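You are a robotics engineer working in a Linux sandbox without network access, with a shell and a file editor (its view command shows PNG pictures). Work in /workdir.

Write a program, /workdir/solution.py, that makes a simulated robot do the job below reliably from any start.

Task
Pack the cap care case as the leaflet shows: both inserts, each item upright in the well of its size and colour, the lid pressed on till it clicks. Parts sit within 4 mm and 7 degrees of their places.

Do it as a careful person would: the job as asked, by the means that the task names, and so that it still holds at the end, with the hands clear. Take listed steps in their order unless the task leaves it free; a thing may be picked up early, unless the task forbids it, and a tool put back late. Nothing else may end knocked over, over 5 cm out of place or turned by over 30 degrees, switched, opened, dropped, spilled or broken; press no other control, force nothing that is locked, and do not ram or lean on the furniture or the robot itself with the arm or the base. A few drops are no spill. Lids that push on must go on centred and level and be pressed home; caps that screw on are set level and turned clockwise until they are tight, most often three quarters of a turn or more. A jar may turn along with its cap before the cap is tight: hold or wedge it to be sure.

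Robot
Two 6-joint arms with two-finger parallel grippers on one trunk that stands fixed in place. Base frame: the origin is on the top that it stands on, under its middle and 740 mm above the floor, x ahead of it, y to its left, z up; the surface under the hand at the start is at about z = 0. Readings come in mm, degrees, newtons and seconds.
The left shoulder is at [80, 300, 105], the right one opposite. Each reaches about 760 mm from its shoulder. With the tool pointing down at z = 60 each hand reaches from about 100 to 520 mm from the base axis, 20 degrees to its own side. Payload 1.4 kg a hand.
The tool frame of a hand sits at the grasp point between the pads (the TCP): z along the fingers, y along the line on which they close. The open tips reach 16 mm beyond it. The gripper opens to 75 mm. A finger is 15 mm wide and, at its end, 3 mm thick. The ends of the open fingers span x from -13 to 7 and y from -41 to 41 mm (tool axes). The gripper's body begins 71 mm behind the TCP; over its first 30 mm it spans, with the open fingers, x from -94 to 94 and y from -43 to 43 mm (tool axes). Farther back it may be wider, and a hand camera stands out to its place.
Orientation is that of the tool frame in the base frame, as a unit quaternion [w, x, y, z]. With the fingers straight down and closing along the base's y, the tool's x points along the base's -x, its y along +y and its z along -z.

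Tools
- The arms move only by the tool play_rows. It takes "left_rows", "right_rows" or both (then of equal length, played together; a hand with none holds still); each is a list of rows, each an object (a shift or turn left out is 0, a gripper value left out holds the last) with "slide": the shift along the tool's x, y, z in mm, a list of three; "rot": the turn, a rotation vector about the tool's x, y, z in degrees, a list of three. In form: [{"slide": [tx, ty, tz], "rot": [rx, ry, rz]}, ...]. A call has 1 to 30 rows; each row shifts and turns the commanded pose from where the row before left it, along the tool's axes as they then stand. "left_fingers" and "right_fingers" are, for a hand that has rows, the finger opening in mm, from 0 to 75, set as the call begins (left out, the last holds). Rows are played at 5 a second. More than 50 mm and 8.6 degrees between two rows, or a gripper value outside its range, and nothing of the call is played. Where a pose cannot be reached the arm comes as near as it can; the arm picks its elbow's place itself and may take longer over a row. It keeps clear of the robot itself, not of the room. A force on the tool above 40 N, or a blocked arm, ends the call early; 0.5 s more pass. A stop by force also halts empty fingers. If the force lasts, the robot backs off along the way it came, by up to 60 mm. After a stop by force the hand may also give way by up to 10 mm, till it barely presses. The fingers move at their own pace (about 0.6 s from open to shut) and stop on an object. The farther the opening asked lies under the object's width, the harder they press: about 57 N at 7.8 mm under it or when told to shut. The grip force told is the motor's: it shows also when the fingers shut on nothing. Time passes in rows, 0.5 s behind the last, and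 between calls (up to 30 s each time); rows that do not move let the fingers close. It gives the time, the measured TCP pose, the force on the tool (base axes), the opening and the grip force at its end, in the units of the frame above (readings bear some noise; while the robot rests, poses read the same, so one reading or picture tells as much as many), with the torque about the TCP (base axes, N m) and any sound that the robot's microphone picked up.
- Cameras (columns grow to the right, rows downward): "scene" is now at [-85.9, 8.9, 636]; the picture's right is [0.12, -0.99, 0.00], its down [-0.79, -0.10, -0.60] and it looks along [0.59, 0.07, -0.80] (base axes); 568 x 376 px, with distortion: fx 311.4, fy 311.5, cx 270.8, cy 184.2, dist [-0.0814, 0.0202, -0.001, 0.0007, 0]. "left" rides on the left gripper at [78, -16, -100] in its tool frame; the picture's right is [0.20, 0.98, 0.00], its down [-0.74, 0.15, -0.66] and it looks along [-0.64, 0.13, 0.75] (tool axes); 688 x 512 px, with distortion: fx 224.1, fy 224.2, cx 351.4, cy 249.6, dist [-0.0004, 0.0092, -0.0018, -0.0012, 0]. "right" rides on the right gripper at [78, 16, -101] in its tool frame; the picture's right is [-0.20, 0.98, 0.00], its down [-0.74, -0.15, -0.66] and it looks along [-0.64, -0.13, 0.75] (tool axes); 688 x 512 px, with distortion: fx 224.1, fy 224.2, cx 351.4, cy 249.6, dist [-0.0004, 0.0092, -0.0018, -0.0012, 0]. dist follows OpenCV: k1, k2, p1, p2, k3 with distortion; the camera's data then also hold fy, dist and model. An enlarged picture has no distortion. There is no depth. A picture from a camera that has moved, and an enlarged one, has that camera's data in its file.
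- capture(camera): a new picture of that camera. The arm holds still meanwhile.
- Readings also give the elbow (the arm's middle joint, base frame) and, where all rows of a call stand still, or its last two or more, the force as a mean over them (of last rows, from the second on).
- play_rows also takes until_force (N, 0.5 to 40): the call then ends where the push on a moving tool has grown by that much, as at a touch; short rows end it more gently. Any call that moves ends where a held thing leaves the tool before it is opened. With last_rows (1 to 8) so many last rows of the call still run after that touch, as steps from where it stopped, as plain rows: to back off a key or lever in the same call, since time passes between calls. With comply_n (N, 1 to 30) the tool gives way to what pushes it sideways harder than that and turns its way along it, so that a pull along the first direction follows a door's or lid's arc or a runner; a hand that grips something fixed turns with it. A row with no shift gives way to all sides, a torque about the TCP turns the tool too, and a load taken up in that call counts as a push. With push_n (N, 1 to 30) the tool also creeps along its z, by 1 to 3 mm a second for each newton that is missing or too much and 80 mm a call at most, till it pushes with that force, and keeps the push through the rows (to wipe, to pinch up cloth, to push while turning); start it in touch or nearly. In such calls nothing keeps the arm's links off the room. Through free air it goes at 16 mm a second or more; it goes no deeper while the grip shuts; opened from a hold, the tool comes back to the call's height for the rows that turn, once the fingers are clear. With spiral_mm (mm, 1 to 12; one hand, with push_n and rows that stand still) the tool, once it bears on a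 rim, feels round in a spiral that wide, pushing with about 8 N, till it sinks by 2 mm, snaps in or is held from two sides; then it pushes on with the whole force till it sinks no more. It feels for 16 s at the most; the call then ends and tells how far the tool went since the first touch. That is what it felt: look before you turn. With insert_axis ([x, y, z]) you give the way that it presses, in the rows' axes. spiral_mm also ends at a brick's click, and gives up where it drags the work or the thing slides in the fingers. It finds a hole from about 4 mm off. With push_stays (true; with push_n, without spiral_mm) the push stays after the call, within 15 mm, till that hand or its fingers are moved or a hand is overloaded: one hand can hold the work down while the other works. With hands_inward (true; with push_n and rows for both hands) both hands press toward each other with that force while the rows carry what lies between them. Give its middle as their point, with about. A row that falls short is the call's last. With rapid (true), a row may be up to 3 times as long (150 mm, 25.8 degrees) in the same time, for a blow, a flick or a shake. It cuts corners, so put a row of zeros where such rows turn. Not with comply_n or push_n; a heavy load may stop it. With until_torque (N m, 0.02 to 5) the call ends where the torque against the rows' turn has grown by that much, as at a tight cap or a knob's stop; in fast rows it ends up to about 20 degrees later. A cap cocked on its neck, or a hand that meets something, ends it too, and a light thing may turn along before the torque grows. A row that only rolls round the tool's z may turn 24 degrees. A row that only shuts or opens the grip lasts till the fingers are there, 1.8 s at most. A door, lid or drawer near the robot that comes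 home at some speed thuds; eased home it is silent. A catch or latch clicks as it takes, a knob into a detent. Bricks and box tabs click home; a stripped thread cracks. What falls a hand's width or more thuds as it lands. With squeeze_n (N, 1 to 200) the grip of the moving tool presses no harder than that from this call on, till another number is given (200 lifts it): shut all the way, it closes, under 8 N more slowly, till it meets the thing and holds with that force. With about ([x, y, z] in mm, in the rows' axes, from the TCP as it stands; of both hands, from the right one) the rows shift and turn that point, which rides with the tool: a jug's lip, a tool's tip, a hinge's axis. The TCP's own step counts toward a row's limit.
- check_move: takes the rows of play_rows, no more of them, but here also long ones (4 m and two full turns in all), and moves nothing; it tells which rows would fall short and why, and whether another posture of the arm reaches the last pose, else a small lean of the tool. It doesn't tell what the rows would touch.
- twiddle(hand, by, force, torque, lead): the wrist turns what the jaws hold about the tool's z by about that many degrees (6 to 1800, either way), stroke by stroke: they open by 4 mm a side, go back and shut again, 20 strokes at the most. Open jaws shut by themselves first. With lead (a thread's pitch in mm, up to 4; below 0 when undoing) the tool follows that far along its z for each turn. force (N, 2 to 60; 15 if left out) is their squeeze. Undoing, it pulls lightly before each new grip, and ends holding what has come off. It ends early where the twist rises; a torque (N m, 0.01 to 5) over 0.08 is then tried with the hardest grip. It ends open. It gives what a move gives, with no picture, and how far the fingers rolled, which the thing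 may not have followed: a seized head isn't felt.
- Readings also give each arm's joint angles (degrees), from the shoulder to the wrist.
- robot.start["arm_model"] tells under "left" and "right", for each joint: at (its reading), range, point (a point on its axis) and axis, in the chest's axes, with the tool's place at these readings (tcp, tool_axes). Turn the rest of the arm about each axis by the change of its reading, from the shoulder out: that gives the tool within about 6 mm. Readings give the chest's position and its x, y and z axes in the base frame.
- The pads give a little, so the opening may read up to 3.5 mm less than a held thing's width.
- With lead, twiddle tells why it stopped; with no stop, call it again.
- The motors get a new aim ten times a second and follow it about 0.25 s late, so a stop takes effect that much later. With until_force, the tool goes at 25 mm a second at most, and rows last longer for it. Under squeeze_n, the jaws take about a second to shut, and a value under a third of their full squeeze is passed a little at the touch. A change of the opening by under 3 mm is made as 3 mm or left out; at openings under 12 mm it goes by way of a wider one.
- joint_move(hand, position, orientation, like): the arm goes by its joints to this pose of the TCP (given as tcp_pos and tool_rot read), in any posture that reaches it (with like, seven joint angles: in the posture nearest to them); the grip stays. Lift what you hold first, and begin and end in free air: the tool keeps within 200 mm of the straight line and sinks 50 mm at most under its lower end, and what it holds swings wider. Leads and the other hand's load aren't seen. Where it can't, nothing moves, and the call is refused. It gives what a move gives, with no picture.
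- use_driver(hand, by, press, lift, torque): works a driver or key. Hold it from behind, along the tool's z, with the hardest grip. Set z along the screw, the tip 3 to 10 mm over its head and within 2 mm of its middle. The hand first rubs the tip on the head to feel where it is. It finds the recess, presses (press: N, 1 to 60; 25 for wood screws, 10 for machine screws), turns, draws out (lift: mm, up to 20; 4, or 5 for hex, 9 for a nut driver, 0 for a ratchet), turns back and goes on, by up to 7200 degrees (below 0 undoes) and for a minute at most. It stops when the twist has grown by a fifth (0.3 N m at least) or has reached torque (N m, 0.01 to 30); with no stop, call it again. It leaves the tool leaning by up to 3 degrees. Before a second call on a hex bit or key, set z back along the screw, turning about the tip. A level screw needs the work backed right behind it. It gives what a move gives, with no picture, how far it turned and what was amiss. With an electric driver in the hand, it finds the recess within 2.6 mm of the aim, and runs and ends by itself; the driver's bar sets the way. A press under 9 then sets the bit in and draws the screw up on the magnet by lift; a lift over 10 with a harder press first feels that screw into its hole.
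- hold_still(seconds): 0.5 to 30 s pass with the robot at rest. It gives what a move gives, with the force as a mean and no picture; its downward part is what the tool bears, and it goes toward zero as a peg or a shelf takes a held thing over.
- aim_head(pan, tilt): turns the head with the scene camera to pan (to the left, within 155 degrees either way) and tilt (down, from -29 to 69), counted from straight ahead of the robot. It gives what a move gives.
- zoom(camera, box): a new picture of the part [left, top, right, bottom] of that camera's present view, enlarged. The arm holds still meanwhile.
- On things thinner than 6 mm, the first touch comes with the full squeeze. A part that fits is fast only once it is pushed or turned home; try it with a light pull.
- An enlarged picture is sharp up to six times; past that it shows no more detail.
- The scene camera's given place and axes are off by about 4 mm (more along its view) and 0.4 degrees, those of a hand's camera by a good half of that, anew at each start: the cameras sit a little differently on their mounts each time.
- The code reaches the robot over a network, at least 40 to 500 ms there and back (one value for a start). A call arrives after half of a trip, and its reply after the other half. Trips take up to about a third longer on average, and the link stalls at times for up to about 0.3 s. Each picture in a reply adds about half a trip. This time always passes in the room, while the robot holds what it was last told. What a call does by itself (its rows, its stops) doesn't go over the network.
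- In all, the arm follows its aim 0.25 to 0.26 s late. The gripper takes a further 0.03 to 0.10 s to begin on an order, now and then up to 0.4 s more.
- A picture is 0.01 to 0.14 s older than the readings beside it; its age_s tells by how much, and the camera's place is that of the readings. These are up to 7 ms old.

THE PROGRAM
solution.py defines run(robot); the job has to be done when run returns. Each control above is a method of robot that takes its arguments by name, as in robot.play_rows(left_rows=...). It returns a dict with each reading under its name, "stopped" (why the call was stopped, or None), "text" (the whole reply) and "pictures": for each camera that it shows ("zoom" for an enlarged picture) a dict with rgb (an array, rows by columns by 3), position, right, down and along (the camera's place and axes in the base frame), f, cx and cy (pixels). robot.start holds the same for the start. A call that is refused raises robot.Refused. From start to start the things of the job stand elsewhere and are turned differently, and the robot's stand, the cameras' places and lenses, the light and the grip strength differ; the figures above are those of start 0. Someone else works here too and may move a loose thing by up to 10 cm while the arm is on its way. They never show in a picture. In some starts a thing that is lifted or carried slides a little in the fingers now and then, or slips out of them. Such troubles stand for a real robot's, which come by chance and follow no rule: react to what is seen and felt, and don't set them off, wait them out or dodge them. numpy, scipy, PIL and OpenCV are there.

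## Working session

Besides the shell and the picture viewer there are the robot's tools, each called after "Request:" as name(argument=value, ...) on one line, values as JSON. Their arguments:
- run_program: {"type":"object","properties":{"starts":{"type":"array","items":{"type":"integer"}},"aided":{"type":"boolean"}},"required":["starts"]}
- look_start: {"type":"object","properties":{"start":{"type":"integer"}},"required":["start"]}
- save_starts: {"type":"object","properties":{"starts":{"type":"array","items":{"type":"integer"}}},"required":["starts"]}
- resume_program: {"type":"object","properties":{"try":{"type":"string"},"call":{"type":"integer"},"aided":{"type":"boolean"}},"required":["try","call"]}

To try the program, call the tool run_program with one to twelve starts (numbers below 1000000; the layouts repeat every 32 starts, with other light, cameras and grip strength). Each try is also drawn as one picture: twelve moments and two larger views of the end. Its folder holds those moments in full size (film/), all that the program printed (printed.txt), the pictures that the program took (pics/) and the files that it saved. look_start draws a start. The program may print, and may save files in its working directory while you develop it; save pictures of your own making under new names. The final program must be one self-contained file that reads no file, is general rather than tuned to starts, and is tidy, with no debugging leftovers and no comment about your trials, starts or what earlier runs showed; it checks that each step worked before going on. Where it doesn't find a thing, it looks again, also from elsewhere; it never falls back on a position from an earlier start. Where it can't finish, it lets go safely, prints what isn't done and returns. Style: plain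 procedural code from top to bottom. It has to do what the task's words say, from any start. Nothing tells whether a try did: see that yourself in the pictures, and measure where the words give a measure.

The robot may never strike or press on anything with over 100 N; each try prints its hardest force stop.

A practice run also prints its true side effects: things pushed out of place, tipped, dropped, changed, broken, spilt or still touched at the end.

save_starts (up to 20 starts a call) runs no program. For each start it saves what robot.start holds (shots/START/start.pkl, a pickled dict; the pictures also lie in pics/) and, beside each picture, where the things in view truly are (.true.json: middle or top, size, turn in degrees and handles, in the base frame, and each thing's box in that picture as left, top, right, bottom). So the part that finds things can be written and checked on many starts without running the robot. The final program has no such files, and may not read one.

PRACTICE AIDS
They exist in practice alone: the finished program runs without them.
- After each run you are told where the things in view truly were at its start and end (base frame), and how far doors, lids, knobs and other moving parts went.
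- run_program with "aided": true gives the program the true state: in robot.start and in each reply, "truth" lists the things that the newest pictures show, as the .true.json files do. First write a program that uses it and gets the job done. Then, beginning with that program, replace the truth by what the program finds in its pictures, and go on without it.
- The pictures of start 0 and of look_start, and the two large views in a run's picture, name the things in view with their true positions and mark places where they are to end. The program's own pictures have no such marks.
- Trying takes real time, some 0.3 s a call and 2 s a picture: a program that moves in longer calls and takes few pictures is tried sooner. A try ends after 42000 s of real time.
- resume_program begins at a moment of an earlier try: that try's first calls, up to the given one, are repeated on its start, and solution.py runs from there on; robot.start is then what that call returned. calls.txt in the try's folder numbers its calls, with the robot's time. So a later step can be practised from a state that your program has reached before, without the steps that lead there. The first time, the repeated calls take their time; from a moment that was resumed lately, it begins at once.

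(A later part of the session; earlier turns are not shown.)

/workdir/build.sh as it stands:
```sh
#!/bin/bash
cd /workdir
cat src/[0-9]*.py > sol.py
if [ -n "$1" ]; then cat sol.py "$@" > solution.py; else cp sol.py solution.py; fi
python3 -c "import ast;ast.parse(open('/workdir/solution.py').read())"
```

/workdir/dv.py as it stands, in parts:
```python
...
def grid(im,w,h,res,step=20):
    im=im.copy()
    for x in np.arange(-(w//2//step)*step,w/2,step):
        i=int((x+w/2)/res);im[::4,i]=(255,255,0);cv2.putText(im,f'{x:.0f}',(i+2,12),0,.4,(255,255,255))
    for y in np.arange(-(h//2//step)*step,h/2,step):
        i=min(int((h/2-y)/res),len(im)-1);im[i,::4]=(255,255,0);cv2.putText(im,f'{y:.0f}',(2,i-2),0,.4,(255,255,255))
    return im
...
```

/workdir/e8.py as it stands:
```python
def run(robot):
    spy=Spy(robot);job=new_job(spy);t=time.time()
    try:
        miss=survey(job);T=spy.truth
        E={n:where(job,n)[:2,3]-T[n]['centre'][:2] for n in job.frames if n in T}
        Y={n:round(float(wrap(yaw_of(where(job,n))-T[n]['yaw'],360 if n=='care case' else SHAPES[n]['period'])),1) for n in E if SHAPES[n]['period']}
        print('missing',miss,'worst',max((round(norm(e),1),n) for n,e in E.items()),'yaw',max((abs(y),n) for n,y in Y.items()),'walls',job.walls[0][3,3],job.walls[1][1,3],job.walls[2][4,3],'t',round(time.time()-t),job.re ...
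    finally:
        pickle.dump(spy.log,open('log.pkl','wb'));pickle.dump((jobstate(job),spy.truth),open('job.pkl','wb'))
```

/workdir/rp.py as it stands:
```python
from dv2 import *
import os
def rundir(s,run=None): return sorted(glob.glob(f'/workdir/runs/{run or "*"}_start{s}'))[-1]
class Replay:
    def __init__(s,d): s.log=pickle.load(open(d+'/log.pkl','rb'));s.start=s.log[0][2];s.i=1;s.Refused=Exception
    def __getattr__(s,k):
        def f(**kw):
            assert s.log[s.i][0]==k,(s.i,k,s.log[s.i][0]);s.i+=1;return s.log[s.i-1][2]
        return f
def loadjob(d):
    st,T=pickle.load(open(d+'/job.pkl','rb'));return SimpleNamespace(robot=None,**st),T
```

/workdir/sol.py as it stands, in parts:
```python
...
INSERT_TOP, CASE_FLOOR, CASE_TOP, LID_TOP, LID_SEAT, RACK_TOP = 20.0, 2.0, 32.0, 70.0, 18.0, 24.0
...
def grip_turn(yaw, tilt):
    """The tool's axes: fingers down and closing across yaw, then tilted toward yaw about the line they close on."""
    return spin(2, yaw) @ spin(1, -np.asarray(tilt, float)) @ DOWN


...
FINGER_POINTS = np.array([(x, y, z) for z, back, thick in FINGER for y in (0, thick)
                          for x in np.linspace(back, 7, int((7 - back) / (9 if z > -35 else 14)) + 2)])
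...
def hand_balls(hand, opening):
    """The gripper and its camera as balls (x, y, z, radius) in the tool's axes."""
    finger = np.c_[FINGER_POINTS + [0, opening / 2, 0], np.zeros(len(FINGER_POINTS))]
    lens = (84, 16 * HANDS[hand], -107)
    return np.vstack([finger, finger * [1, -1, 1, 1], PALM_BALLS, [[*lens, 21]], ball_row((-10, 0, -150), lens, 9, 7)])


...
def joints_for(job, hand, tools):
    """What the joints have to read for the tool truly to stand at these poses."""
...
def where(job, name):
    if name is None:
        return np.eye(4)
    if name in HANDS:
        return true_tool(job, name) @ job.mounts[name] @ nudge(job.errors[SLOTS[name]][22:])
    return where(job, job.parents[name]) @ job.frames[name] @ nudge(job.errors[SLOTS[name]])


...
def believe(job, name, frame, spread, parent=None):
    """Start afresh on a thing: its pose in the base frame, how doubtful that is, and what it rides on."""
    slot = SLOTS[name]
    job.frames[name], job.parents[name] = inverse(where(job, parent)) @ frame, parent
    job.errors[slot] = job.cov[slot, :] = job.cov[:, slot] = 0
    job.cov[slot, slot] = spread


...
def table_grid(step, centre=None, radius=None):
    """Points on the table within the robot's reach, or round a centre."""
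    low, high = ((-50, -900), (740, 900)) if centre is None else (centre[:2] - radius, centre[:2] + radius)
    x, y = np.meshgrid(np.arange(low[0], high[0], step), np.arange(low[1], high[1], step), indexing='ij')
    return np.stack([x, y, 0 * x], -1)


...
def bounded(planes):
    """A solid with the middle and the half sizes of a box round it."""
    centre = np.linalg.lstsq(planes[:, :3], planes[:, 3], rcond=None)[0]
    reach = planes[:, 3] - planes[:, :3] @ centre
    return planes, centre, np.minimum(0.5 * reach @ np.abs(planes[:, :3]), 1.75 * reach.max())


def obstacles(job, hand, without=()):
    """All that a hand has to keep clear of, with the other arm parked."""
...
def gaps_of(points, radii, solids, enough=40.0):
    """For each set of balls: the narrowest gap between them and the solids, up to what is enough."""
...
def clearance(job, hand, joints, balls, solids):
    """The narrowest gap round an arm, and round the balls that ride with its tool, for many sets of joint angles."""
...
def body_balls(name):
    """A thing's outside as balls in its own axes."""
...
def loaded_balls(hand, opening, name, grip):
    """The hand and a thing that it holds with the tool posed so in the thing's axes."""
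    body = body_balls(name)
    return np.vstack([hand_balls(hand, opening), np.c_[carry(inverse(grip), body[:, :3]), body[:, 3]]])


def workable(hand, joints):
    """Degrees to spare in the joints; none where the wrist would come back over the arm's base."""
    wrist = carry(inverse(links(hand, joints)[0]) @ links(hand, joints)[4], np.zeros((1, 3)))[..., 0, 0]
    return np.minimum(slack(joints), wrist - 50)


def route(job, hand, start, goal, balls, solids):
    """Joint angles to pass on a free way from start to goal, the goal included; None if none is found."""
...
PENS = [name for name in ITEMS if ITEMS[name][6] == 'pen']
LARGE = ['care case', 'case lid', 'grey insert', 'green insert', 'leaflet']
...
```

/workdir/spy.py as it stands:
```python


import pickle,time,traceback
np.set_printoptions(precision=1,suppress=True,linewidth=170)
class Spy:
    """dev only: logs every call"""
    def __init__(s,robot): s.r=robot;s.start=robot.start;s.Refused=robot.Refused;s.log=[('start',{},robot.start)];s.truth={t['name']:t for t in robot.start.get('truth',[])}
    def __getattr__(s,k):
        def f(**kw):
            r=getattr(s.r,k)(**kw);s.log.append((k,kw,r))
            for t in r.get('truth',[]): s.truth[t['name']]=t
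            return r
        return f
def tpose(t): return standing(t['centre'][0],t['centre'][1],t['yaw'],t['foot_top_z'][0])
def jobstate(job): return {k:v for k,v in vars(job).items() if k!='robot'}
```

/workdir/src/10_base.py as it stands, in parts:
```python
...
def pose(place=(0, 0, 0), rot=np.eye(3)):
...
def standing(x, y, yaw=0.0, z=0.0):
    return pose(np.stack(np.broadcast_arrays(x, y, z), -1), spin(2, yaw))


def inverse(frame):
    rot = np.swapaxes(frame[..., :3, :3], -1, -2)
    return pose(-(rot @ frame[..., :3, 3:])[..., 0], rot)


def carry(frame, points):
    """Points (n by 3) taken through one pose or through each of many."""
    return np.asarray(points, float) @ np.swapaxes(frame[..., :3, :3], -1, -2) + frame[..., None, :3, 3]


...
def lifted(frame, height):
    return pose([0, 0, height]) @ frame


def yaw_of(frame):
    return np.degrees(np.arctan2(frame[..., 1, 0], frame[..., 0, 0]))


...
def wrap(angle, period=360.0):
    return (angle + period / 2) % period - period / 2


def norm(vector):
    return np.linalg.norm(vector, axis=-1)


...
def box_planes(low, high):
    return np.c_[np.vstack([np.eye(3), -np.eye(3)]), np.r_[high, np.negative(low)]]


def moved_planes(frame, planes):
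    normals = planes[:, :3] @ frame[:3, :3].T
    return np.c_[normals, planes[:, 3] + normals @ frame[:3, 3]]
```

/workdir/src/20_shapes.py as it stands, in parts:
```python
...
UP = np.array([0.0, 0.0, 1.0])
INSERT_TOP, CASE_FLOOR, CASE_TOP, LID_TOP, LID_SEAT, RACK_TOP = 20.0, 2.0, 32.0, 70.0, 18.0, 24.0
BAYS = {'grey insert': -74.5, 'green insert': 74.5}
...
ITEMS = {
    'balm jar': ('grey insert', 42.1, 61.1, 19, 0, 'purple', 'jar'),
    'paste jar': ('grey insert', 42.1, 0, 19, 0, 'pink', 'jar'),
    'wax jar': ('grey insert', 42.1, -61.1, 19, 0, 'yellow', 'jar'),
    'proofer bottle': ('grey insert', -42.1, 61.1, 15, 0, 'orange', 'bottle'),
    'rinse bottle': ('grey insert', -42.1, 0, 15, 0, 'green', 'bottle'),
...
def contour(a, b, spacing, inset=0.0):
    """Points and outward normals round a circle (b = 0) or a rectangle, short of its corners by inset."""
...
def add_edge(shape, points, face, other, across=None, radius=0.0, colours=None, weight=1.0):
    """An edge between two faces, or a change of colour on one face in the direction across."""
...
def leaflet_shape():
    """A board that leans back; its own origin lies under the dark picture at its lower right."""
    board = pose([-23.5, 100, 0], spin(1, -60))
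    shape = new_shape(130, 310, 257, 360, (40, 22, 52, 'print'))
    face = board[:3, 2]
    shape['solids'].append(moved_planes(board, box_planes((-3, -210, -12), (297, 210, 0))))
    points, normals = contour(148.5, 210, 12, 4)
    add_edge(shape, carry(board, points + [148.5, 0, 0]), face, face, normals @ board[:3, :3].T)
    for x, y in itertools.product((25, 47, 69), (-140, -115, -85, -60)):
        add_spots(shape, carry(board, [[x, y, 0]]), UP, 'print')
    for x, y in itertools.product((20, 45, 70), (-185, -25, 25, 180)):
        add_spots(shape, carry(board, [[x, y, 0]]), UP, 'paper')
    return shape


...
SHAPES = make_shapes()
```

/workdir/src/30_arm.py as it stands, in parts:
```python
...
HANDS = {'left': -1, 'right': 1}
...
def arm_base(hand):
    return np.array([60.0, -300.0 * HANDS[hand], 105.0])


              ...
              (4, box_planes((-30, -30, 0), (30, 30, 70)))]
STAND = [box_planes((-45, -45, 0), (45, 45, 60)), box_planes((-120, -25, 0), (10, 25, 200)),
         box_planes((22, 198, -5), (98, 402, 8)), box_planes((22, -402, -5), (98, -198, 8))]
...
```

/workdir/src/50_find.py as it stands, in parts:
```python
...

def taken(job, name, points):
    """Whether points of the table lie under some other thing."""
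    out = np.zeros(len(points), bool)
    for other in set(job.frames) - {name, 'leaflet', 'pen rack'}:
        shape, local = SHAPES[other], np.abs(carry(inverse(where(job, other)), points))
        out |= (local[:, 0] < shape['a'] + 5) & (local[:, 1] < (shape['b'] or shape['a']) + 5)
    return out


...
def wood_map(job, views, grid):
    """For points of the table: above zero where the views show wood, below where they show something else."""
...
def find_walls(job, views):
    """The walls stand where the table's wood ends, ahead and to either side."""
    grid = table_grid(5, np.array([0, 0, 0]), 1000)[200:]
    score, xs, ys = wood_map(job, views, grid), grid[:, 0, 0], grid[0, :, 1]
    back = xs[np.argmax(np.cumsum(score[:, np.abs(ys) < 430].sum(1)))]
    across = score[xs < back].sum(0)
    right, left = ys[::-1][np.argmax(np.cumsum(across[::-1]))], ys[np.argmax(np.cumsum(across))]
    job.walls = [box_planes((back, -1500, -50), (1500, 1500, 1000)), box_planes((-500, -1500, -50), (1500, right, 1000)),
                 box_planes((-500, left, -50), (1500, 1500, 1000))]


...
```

View /workdir/pics/m.png

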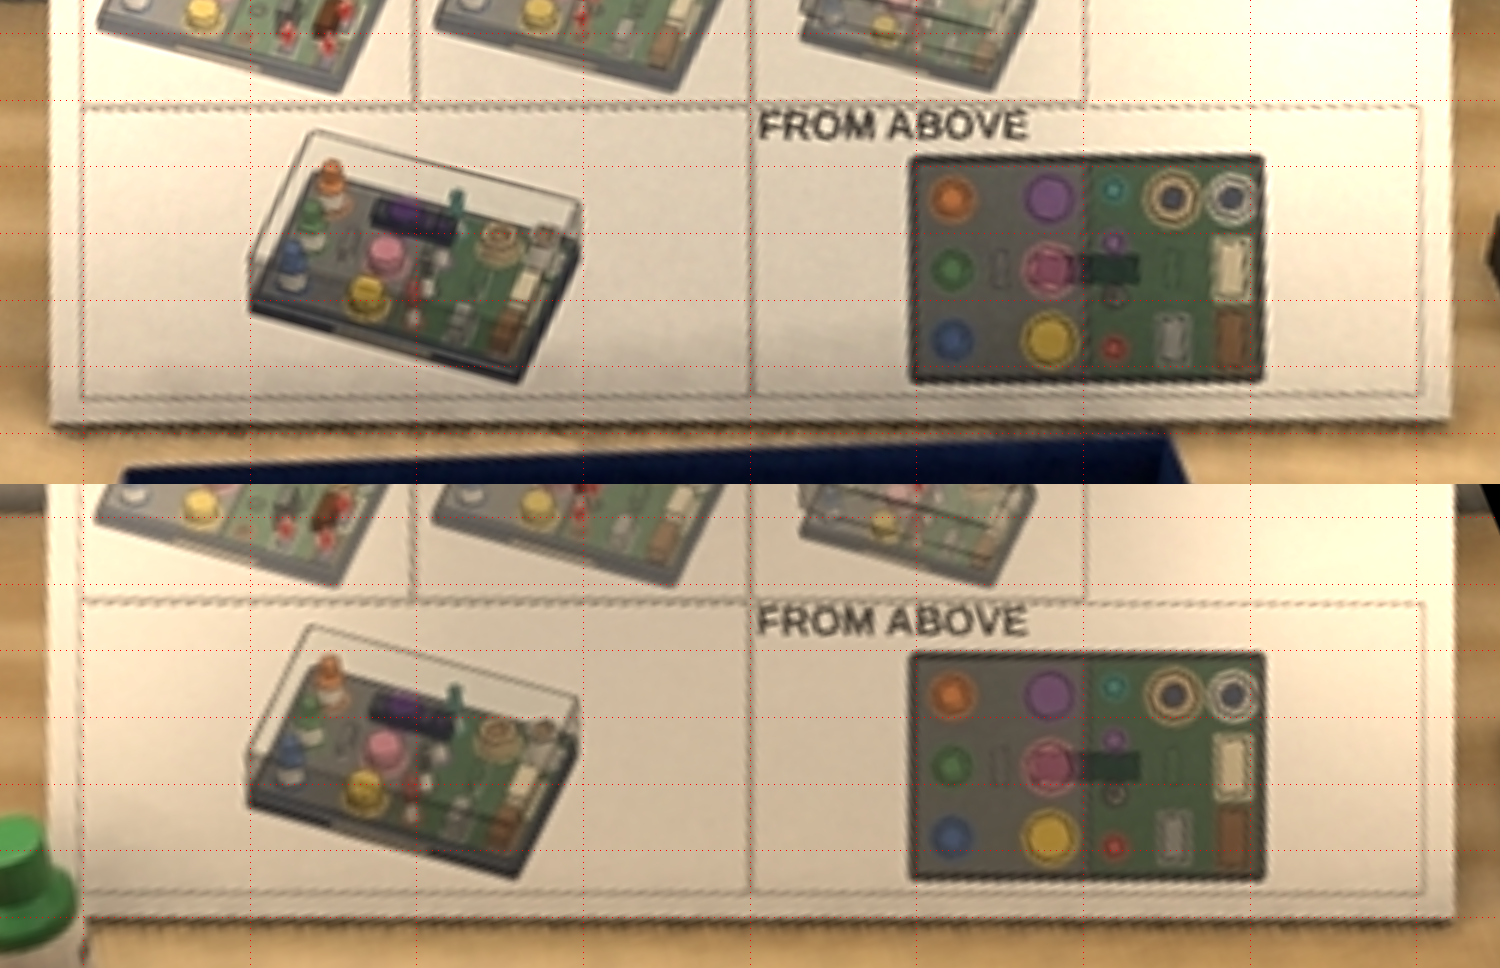

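```bash
cd /workdir && python3 - <<'EOF'
s=open('/workdir/src/20_shapes.py').read()
s=s.replace("""    add_edge(shape, carry(board, points + [148.5, 0, 0]), face, face, normals @ board[:3, :3].T)
""","""    low = points[:, 0] < 0
    add_edge(shape, carry(board, points[low] + [148.5, 0, 0]), face, face, normals[low] @ board[:3, :3].T, weight=0.5)
    points, normals = contour(34.2, 53.5, 5, 2)
    add_edge(shape, carry(board, points + [46.3, -101, 0]), face, face, normals @ board[:3, :3].T, colours=('print', 'paper'))
""")
open('/workdir/src/20_shapes.py','w').write(s)
s=open('/workdir/src/50_find.py').read()
s=s.replace("""    grid = table_grid(5, np.array([0, 0, 0]), 1000)[200:]
    score, xs, ys = wood_map(job, views, grid), grid[:, 0, 0], grid[0, :, 1]
""","""    job.walls, grid = [], table_grid(5, np.zeros(3), 1000)[200:]
    score, xs, ys = wood_map(job, views, grid), grid[:, 0, 0], grid[0, :, 1]
    score[taken(job, None, grid.reshape(-1, 3), -5).reshape(score.shape)] = 1
""")
s=s.replace("""    back = xs[np.argmax(np.cumsum(score[:, np.abs(ys) < 430].sum(1)))]
    across = score[xs < back].sum(0)
    right, left = ys[::-1][np.argmax(np.cumsum(across[::-1]))], ys[np.argmax(np.cumsum(across))]
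""","""    across = score[xs < 600].sum(0)
    right, left = ys[::-1][np.argmax(np.cumsum(across[::-1]))], ys[np.argmax(np.cumsum(across))]
    back = xs[np.argmax(np.cumsum(score[:, (ys > right) & (ys < left)].sum(1)))]
""")
s=s.replace("def taken(job, name, points):","def taken(job, name, points, margin=5):").replace("(local[:, 0] < shape['a'] + 5) & (local[:, 1] < (shape['b'] or shape['a']) + 5)","(local[:, 0] < shape['a'] + margin) & (local[:, 1] < (shape['b'] or shape['a']) + margin)")
open('/workdir/src/50_find.py','w').write(s)
EOF
cat > src/65_plan.py <<'EOF'
# ---------------------------------------------------------------- choosing grips

TIP = 11.0
TILTS = (-30, -15, 0, 8, 16, 24, 31, 38, 44, 50)
BACK_OFF = pose([0, 0, -55])
NEVER = 1e3


def grips_of(name):
    """Tool poses in a thing's axes, by turn that leaves the thing alike and by kind; each kind's width and cost."""
    shape = SHAPES[name]
    if name in BAYS:
        holds = [(yaw, INSERT_TOP, 0, 12, 0.0) for yaw in (90, 270)] + [(yaw, INSERT_TOP, 0, 32, 0.8) for yaw in (0, 180)]
    elif name == 'case lid':
        holds = [(0, LID_TOP, shift, 20, abs(shift) / 15) for shift in (0, -15, 15)]
    elif shape['b']:
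        holds = [(90, INSERT_TOP, 0, 2 * shape['a'], 0.0), (0, INSERT_TOP, 0, 2 * shape['b'], 0.8)]
    elif ITEMS[name][6] == 'bottle':
        holds = [(0, 30, 0, 30, 0.0), (0, 55, 0, 20.6, 0.8)]
    else:
        holds = [(0, max(INSERT_TOP, shape['height'] - 32), 0, 2 * shape['a'], 0.0)]
    kinds, widths, costs = [], [], []
    for (yaw, level, shift, width, cost), tilt in itertools.product(holds, TILTS):
        turn = grip_turn(yaw, tilt)
        kinds.append(pose([shift, 0, level + 3.5 - (FINGER_POINTS @ turn[2]).min()], turn))
        widths.append(width)
        costs.append(cost + ((tilt - 5) / 35) ** 2)
    turns = standing(0, 0, np.arange(0, 360, shape['period'] or 15))
    return SimpleNamespace(poses=turns[:, None] @ np.array(kinds), widths=np.array(widths), costs=np.array(costs))


def rise_of(job, name, frame, solids):
    """How far a thing has to go straight up from this pose to be free of what stands round it."""
    body, rises = body_balls(name), np.array([18.0, 30, 40, 52, 64, 76, 95])
    gaps = gaps_of(carry(pose(np.outer(rises, UP)) @ frame, body[:, :3]), body[:, 3], solids, 7.5)
    return rises[np.argmax(gaps - rises / 200)]


def station(job, hand, name, grips, frame, kinds=True):
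    """What it costs to take a thing, or to let it go, at this pose: for each kind of grip its best turn."""
    solids = obstacles(job, hand, [name])
    itself = [bounded(moved_planes(frame, planes)) for planes in SHAPES[name]['solids']]
    rise, tools = rise_of(job, name, frame, solids), frame @ grips.poses
    joints = joints_for(job, hand, np.array([tools, tools @ BACK_OFF / 2 + tools / 2, tools @ BACK_OFF, lifted(tools, rise)]))
    spare = workable(hand, joints).min(0)
    open_ = (spare > 2) & kinds & (np.abs(tools[..., 2, 1]) < 0.2)
    gaps = np.zeros(spare.shape)
    for width in set(grips.widths[open_.any(0)]):
        pick, balls = open_ & (grips.widths == width), hand_balls(hand, width + 13)
        gaps[pick] = clearance(job, hand, joints[:3, pick], balls, solids + itself).min(0)
        pick &= gaps > 1.5
        if pick.any():
            balls = hand_balls(hand, width)
            gaps[pick] = np.minimum(gaps[pick], clearance(job, hand, joints[3, pick], balls, solids))
            roomy = clearance(job, hand, joints[:3, pick], hand_balls(hand, width + 13)[len(FINGER_POINTS):][PROUD], solids + itself).min(0)
            gaps[pick] += 0.0 * roomy
    costs = np.maximum(12 - spare, 0) / 5 + np.maximum(3 - gaps, 0) + (joints[0, ..., 5] / 110) ** 2 + ((joints[0, ..., 4] - 90) / 50) ** 2
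    costs = np.where(gaps > 1.5, costs, NEVER)
    return SimpleNamespace(hand=hand, frame=frame, rise=rise, costs=costs.min(0), turns=costs.argmin(0), spare=spare, gaps=gaps)


EOF
echo ok
```

```text
ok
```

```bash
cd /workdir && python3 - <<'EOF'
s=open('/workdir/src/65_plan.py').read()
a=s.index("def station(")
s=s[:a]+'''def strain(job, hand, tools, rise):
    """The joint angles at tool poses, on the way back from them and above them, and how awkward these are."""
    joints = joints_for(job, hand, np.array([tools, tools @ BACK_OFF / 2 + tools / 2, tools @ BACK_OFF, lifted(tools, rise)]))
    spare = workable(hand, joints).min(0)
    costs = np.maximum(12 - spare, 0) / 5 + (joints[0, ..., 5] / 110) ** 2 + ((joints[0, ..., 4] - 90) / 50) ** 2
    return joints, np.where((spare > 2) & (np.abs(tools[..., 2, 1]) < 0.2), costs, NEVER)


def station(job, hand, name, grips, frame, kinds=True):
    """What it costs to take a thing, or to let it go, at this pose: for each kind of grip, at its best turn."""
    solids = obstacles(job, hand, [name])
    itself = [bounded(moved_planes(frame, planes)) for planes in SHAPES[name]['solids']]
    rise, tools = rise_of(job, name, frame, solids), frame @ grips.poses
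    joints, costs = strain(job, hand, tools, rise)
    costs = np.where(kinds, costs, NEVER)
    for width in set(grips.widths):
        for stage in range(4):
            pick = (costs < NEVER) & (grips.widths == width)
            if pick.any():
                balls = hand_balls(hand, width + 13 * (stage < 3))
                costs[pick] += NEVER * (clearance(job, hand, joints[stage, pick], balls, solids + itself * (stage < 3)) < 1.5)
        pick = (costs < NEVER) & (grips.widths == width)
        if pick.any():
            room = clearance(job, hand, joints_for(job, hand, lifted(tools[pick], 6)), hand_balls(hand, width + 13), solids)
            costs[pick] += np.maximum(9.5 - room, 0) / 3
    return SimpleNamespace(hand=hand, frame=frame, rise=rise, costs=costs.min(0), turns=costs.argmin(0))


def place_of(name):
    """What a thing is to end on, and its pose there."""
    if name in ITEMS:
        return ITEMS[name][0], standing(*ITEMS[name][1:3])
    return 'care case', standing(BAYS[name], 0, 0, CASE_FLOOR) if name in BAYS else standing(0, 0, 0, LID_SEAT)


def best_leg(job, name, grips, pairs, parent):
    """The cheapest way to carry a thing between a pair of stations for which a route is found."""
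    options = [(grips.costs[kind] + take.costs[kind] + put.costs[kind], kind, take, put)
               for take, put in pairs for kind in range(len(grips.costs))]
    for cost, kind, take, put in sorted(options, key=lambda option: option[0])[:4]:
        if cost >= NEVER:
            break
        hand, grip, width = take.hand, grips.poses[take.turns[kind], kind], grips.widths[kind]
        target = put.frame @ grips.poses[put.turns[kind], kind] @ inverse(grip)
        ends = joints_for(job, hand, np.array([lifted(take.frame, take.rise), lifted(target, put.rise)]) @ grip)
        if route(job, hand, *ends, loaded_balls(hand, width, name, grip), obstacles(job, hand, [name])) is not None:
            return SimpleNamespace(name=name, hand=hand, grip=grip, width=width, lift=take.rise, rise=put.rise, parent=parent,
                                   target=inverse(where(job, parent)) @ target, cost=cost)
    return None


def free_places(job, name):
    """Upright poses on the bare table with room round the thing, and how much room."""
    shape, grid = SHAPES[name], table_grid(10)
    size = int(min(shape['a'], shape['b'] or shape['a']) / 5) + 3
    clean = cv2.erode(np.float32(job.bare > -0.5), np.ones((size, size), np.uint8), borderValue=0) > 0
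    x, y, _ = grid[::3, ::3][clean[::3, ::3]].T
    yaws = np.arange(0, shape['period'] or 1, 15 if name in LARGE else 30)
    frames = standing(x[:, None], y[:, None], yaws).reshape(-1, 4, 4)
    frames = frames[np.minimum(*[norm(frames[:, :3, 3] - arm_base(hand)) for hand in HANDS]) < 600]
    solids = obstacles(job, 'left', [name]) + [bounded(box) for box in TURRETS]
    case = moved_planes(where(job, 'care case'), box_planes((-153, -98, 0), (153, 98, CASE_TOP)))
    solids = [bounded(np.where(planes[:, 2:3] ** 2 > 0.99, [0, 0, 0, 200] + planes * [1, 1, 1, 0], planes)) if centre[2] < 100 else (planes, centre, half)
              for planes, centre, half in solids + [bounded(case)]]
    outline = np.vstack([contour(shape['a'] * part, shape['b'] * part, 14)[0] for part in ((1, 0.7, 0.4, 0.1) if name in LARGE else (1,))])
    room = gaps_of(carry(frames, outline + 10 * UP), 0.0, solids, 60.0)
    return frames[room > 8], room[room > 8]


def plan(job, name):
    """The next leg of a thing's way to its place: straight there if it can be, else to where it can be taken anew."""
    grips, (parent, local) = grips_of(name), place_of(name)
    takes = [station(job, hand, name, grips, where(job, name)) for hand in HANDS]
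    puts = [station(job, hand, name, grips, where(job, parent) @ local) for hand in HANDS]
    leg = best_leg(job, name, grips, zip(takes, puts), parent)
    if leg or min(min(end.costs.min() for end in ends) for ends in (takes, puts)) >= NEVER:
        return leg
    frames, room = free_places(job, name)
    hopes = []
    for ends in (takes, puts):
        hope = np.full(len(frames), NEVER)
        for end in ends:
            kinds = np.argsort(end.costs + grips.costs)[:min(8, (end.costs < NEVER).sum())]
            if len(kinds):
                costs = strain(job, end.hand, frames[:, None, None] @ grips.poses[::1 + len(grips.poses) // 12, kinds], 18)[1].min(1)
                hope = np.minimum(hope, (costs + end.costs[kinds] + grips.costs[kinds]).min(1))
        hopes.append(hope)
    hope = hopes[0] + hopes[1] + 20 / room
    for _ in range(25):
        if not len(hope) or hope.min() >= NEVER:
            break
        frame = frames[np.argmin(hope)]
        hope[(norm(frames[:, :3, 3] - frame[:3, 3]) < 45) & (np.abs(wrap(yaw_of(frames) - yaw_of(frame))) < 20)] = NEVER
        if any(station(job, put.hand, name, grips, frame, put.costs < NEVER).costs.min() < NEVER for put in puts):
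            pairs = [(take, station(job, take.hand, name, grips, frame, take.costs < NEVER)) for take in takes]
            leg = best_leg(job, name, grips, pairs, None)
            if leg:
                return leg
    return None


'''
open('/workdir/src/65_plan.py','w').write(s)
s=open('/workdir/src/30_arm.py').read()
s=s.replace("STAND = [","TURRETS = [box_planes(arm_base(hand) - (55, 55, 105), arm_base(hand) + 55) for hand in HANDS]\nSTAND = [")
open('/workdir/src/30_arm.py','w').write(s)
EOF
./build.sh spy.py e8.py; cat > h8.py <<'EOF'
from rp import *
ORDER=['green insert','grey insert']+[n for n in ITEMS if n!='lint refill' and n not in PENS]+['lint refill']+PENS+['case lid']
def tiltof(G): return float(np.degrees(np.arctan2(-G[2,0],-G[2,2])))
def sim(s,verbose=False):
    job,T=loadjob(rundir(s));out=[];t0=time.time()
    if -job.walls[0][3,3]<600: job.walls[0][3,3]=-740
    for n in ORDER:
        for hop in range(3):
            t=time.time();leg=plan(job,n)
            if leg is None:
                g=grips_of(n);p,l=place_of(n)
                ok=[[int((station(job,h,n,g,f).costs<NEVER).sum()) for h in HANDS] for f in (where(job,n),where(job,p)@l)]
                out.append(f'FAIL {n} {ok} at {where(job,n)[:2,3].round()} {yaw_of(where(job,n)):.0f}');believe(job,n,where(job,p)@l,np.eye(6),p);break
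            if verbose: print(n,leg.hand,'tilt',round(tiltof(leg.grip)),'w',leg.width,'cost',round(leg.cost,1),leg.parent,leg.lift,leg.rise,round(time.time()-t,1))
            elif leg.parent is None or leg.cost>5: out.append(f'{n[:9]}:{"relay" if leg.parent is None else ""} t{tiltof(leg.grip):.0f} c{leg.cost:.1f}')
            believe(job,n,where(job,leg.parent)@leg.target,np.eye(6),leg.parent)
            if leg.parent: break
        job.packed.append(n)
    print(s,s%32,f'{time.time()-t0:.0f}s',' | '.join(out),flush=True)
if __name__=='__main__':
    for s in sys.argv[1:]: sim(int(s),len(sys.argv)==2)
EOF
python3 h8.py 32
```

```text
green insert right tilt 24 w 12 cost 0.7 care case 18.0 40.0 0.3
balm jar left tilt 8 w 38 cost 0.0 grey insert 18.0 30.0 0.4
paste jar left tilt 8 w 38 cost 0.5 grey insert 18.0 30.0 0.4
wax jar left tilt 8 w 38 cost 0.0 grey insert 18.0 30.0 0.3
proofer bottle left tilt 8 w 30.0 cost 0.0 grey insert 18.0 30.0 0.4
rinse bottle left tilt 8 w 30.0 cost 0.0 grey insert 18.0 30.0 1.8
wash bottle left tilt 8 w 30.0 cost 0.1 grey insert 18.0 30.0 0.4
stain soap left tilt 31 w 46 cost 2.4 green insert 18.0 30.0 0.4
sweatband tape left tilt 8 w 40 cost 0.0 green insert 18.0 30.0 0.9
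suede eraser left tilt 0 w 18 cost 0.3 green insert 18.0 30.0 0.3
lint refill left tilt 16 w 34 cost 0.5 green insert 18.0 40.0 0.5
teal fabric pen right tilt 38 w 14 cost 0.9 green insert 30.0 30.0 0.3
purple fabric pen right tilt 31 w 14 cost 0.6 green insert 30.0 30.0 0.3
black fabric pen left tilt 31 w 14 cost 0.6 green insert 30.0 30.0 1.4
red fabric pen left tilt 24 w 14 cost 0.3 green insert 30.0 30.0 0.4
32 0 14s FAIL grey insert [[0, 11], [19, 0]] at [ 532. -166.] -93 | FAIL felt brush [[2, 7], [0, 0]] at [ 187. -298.] -1 | FAIL case lid [[0, 0], [27, 4]] at [546. 553.] 119
```

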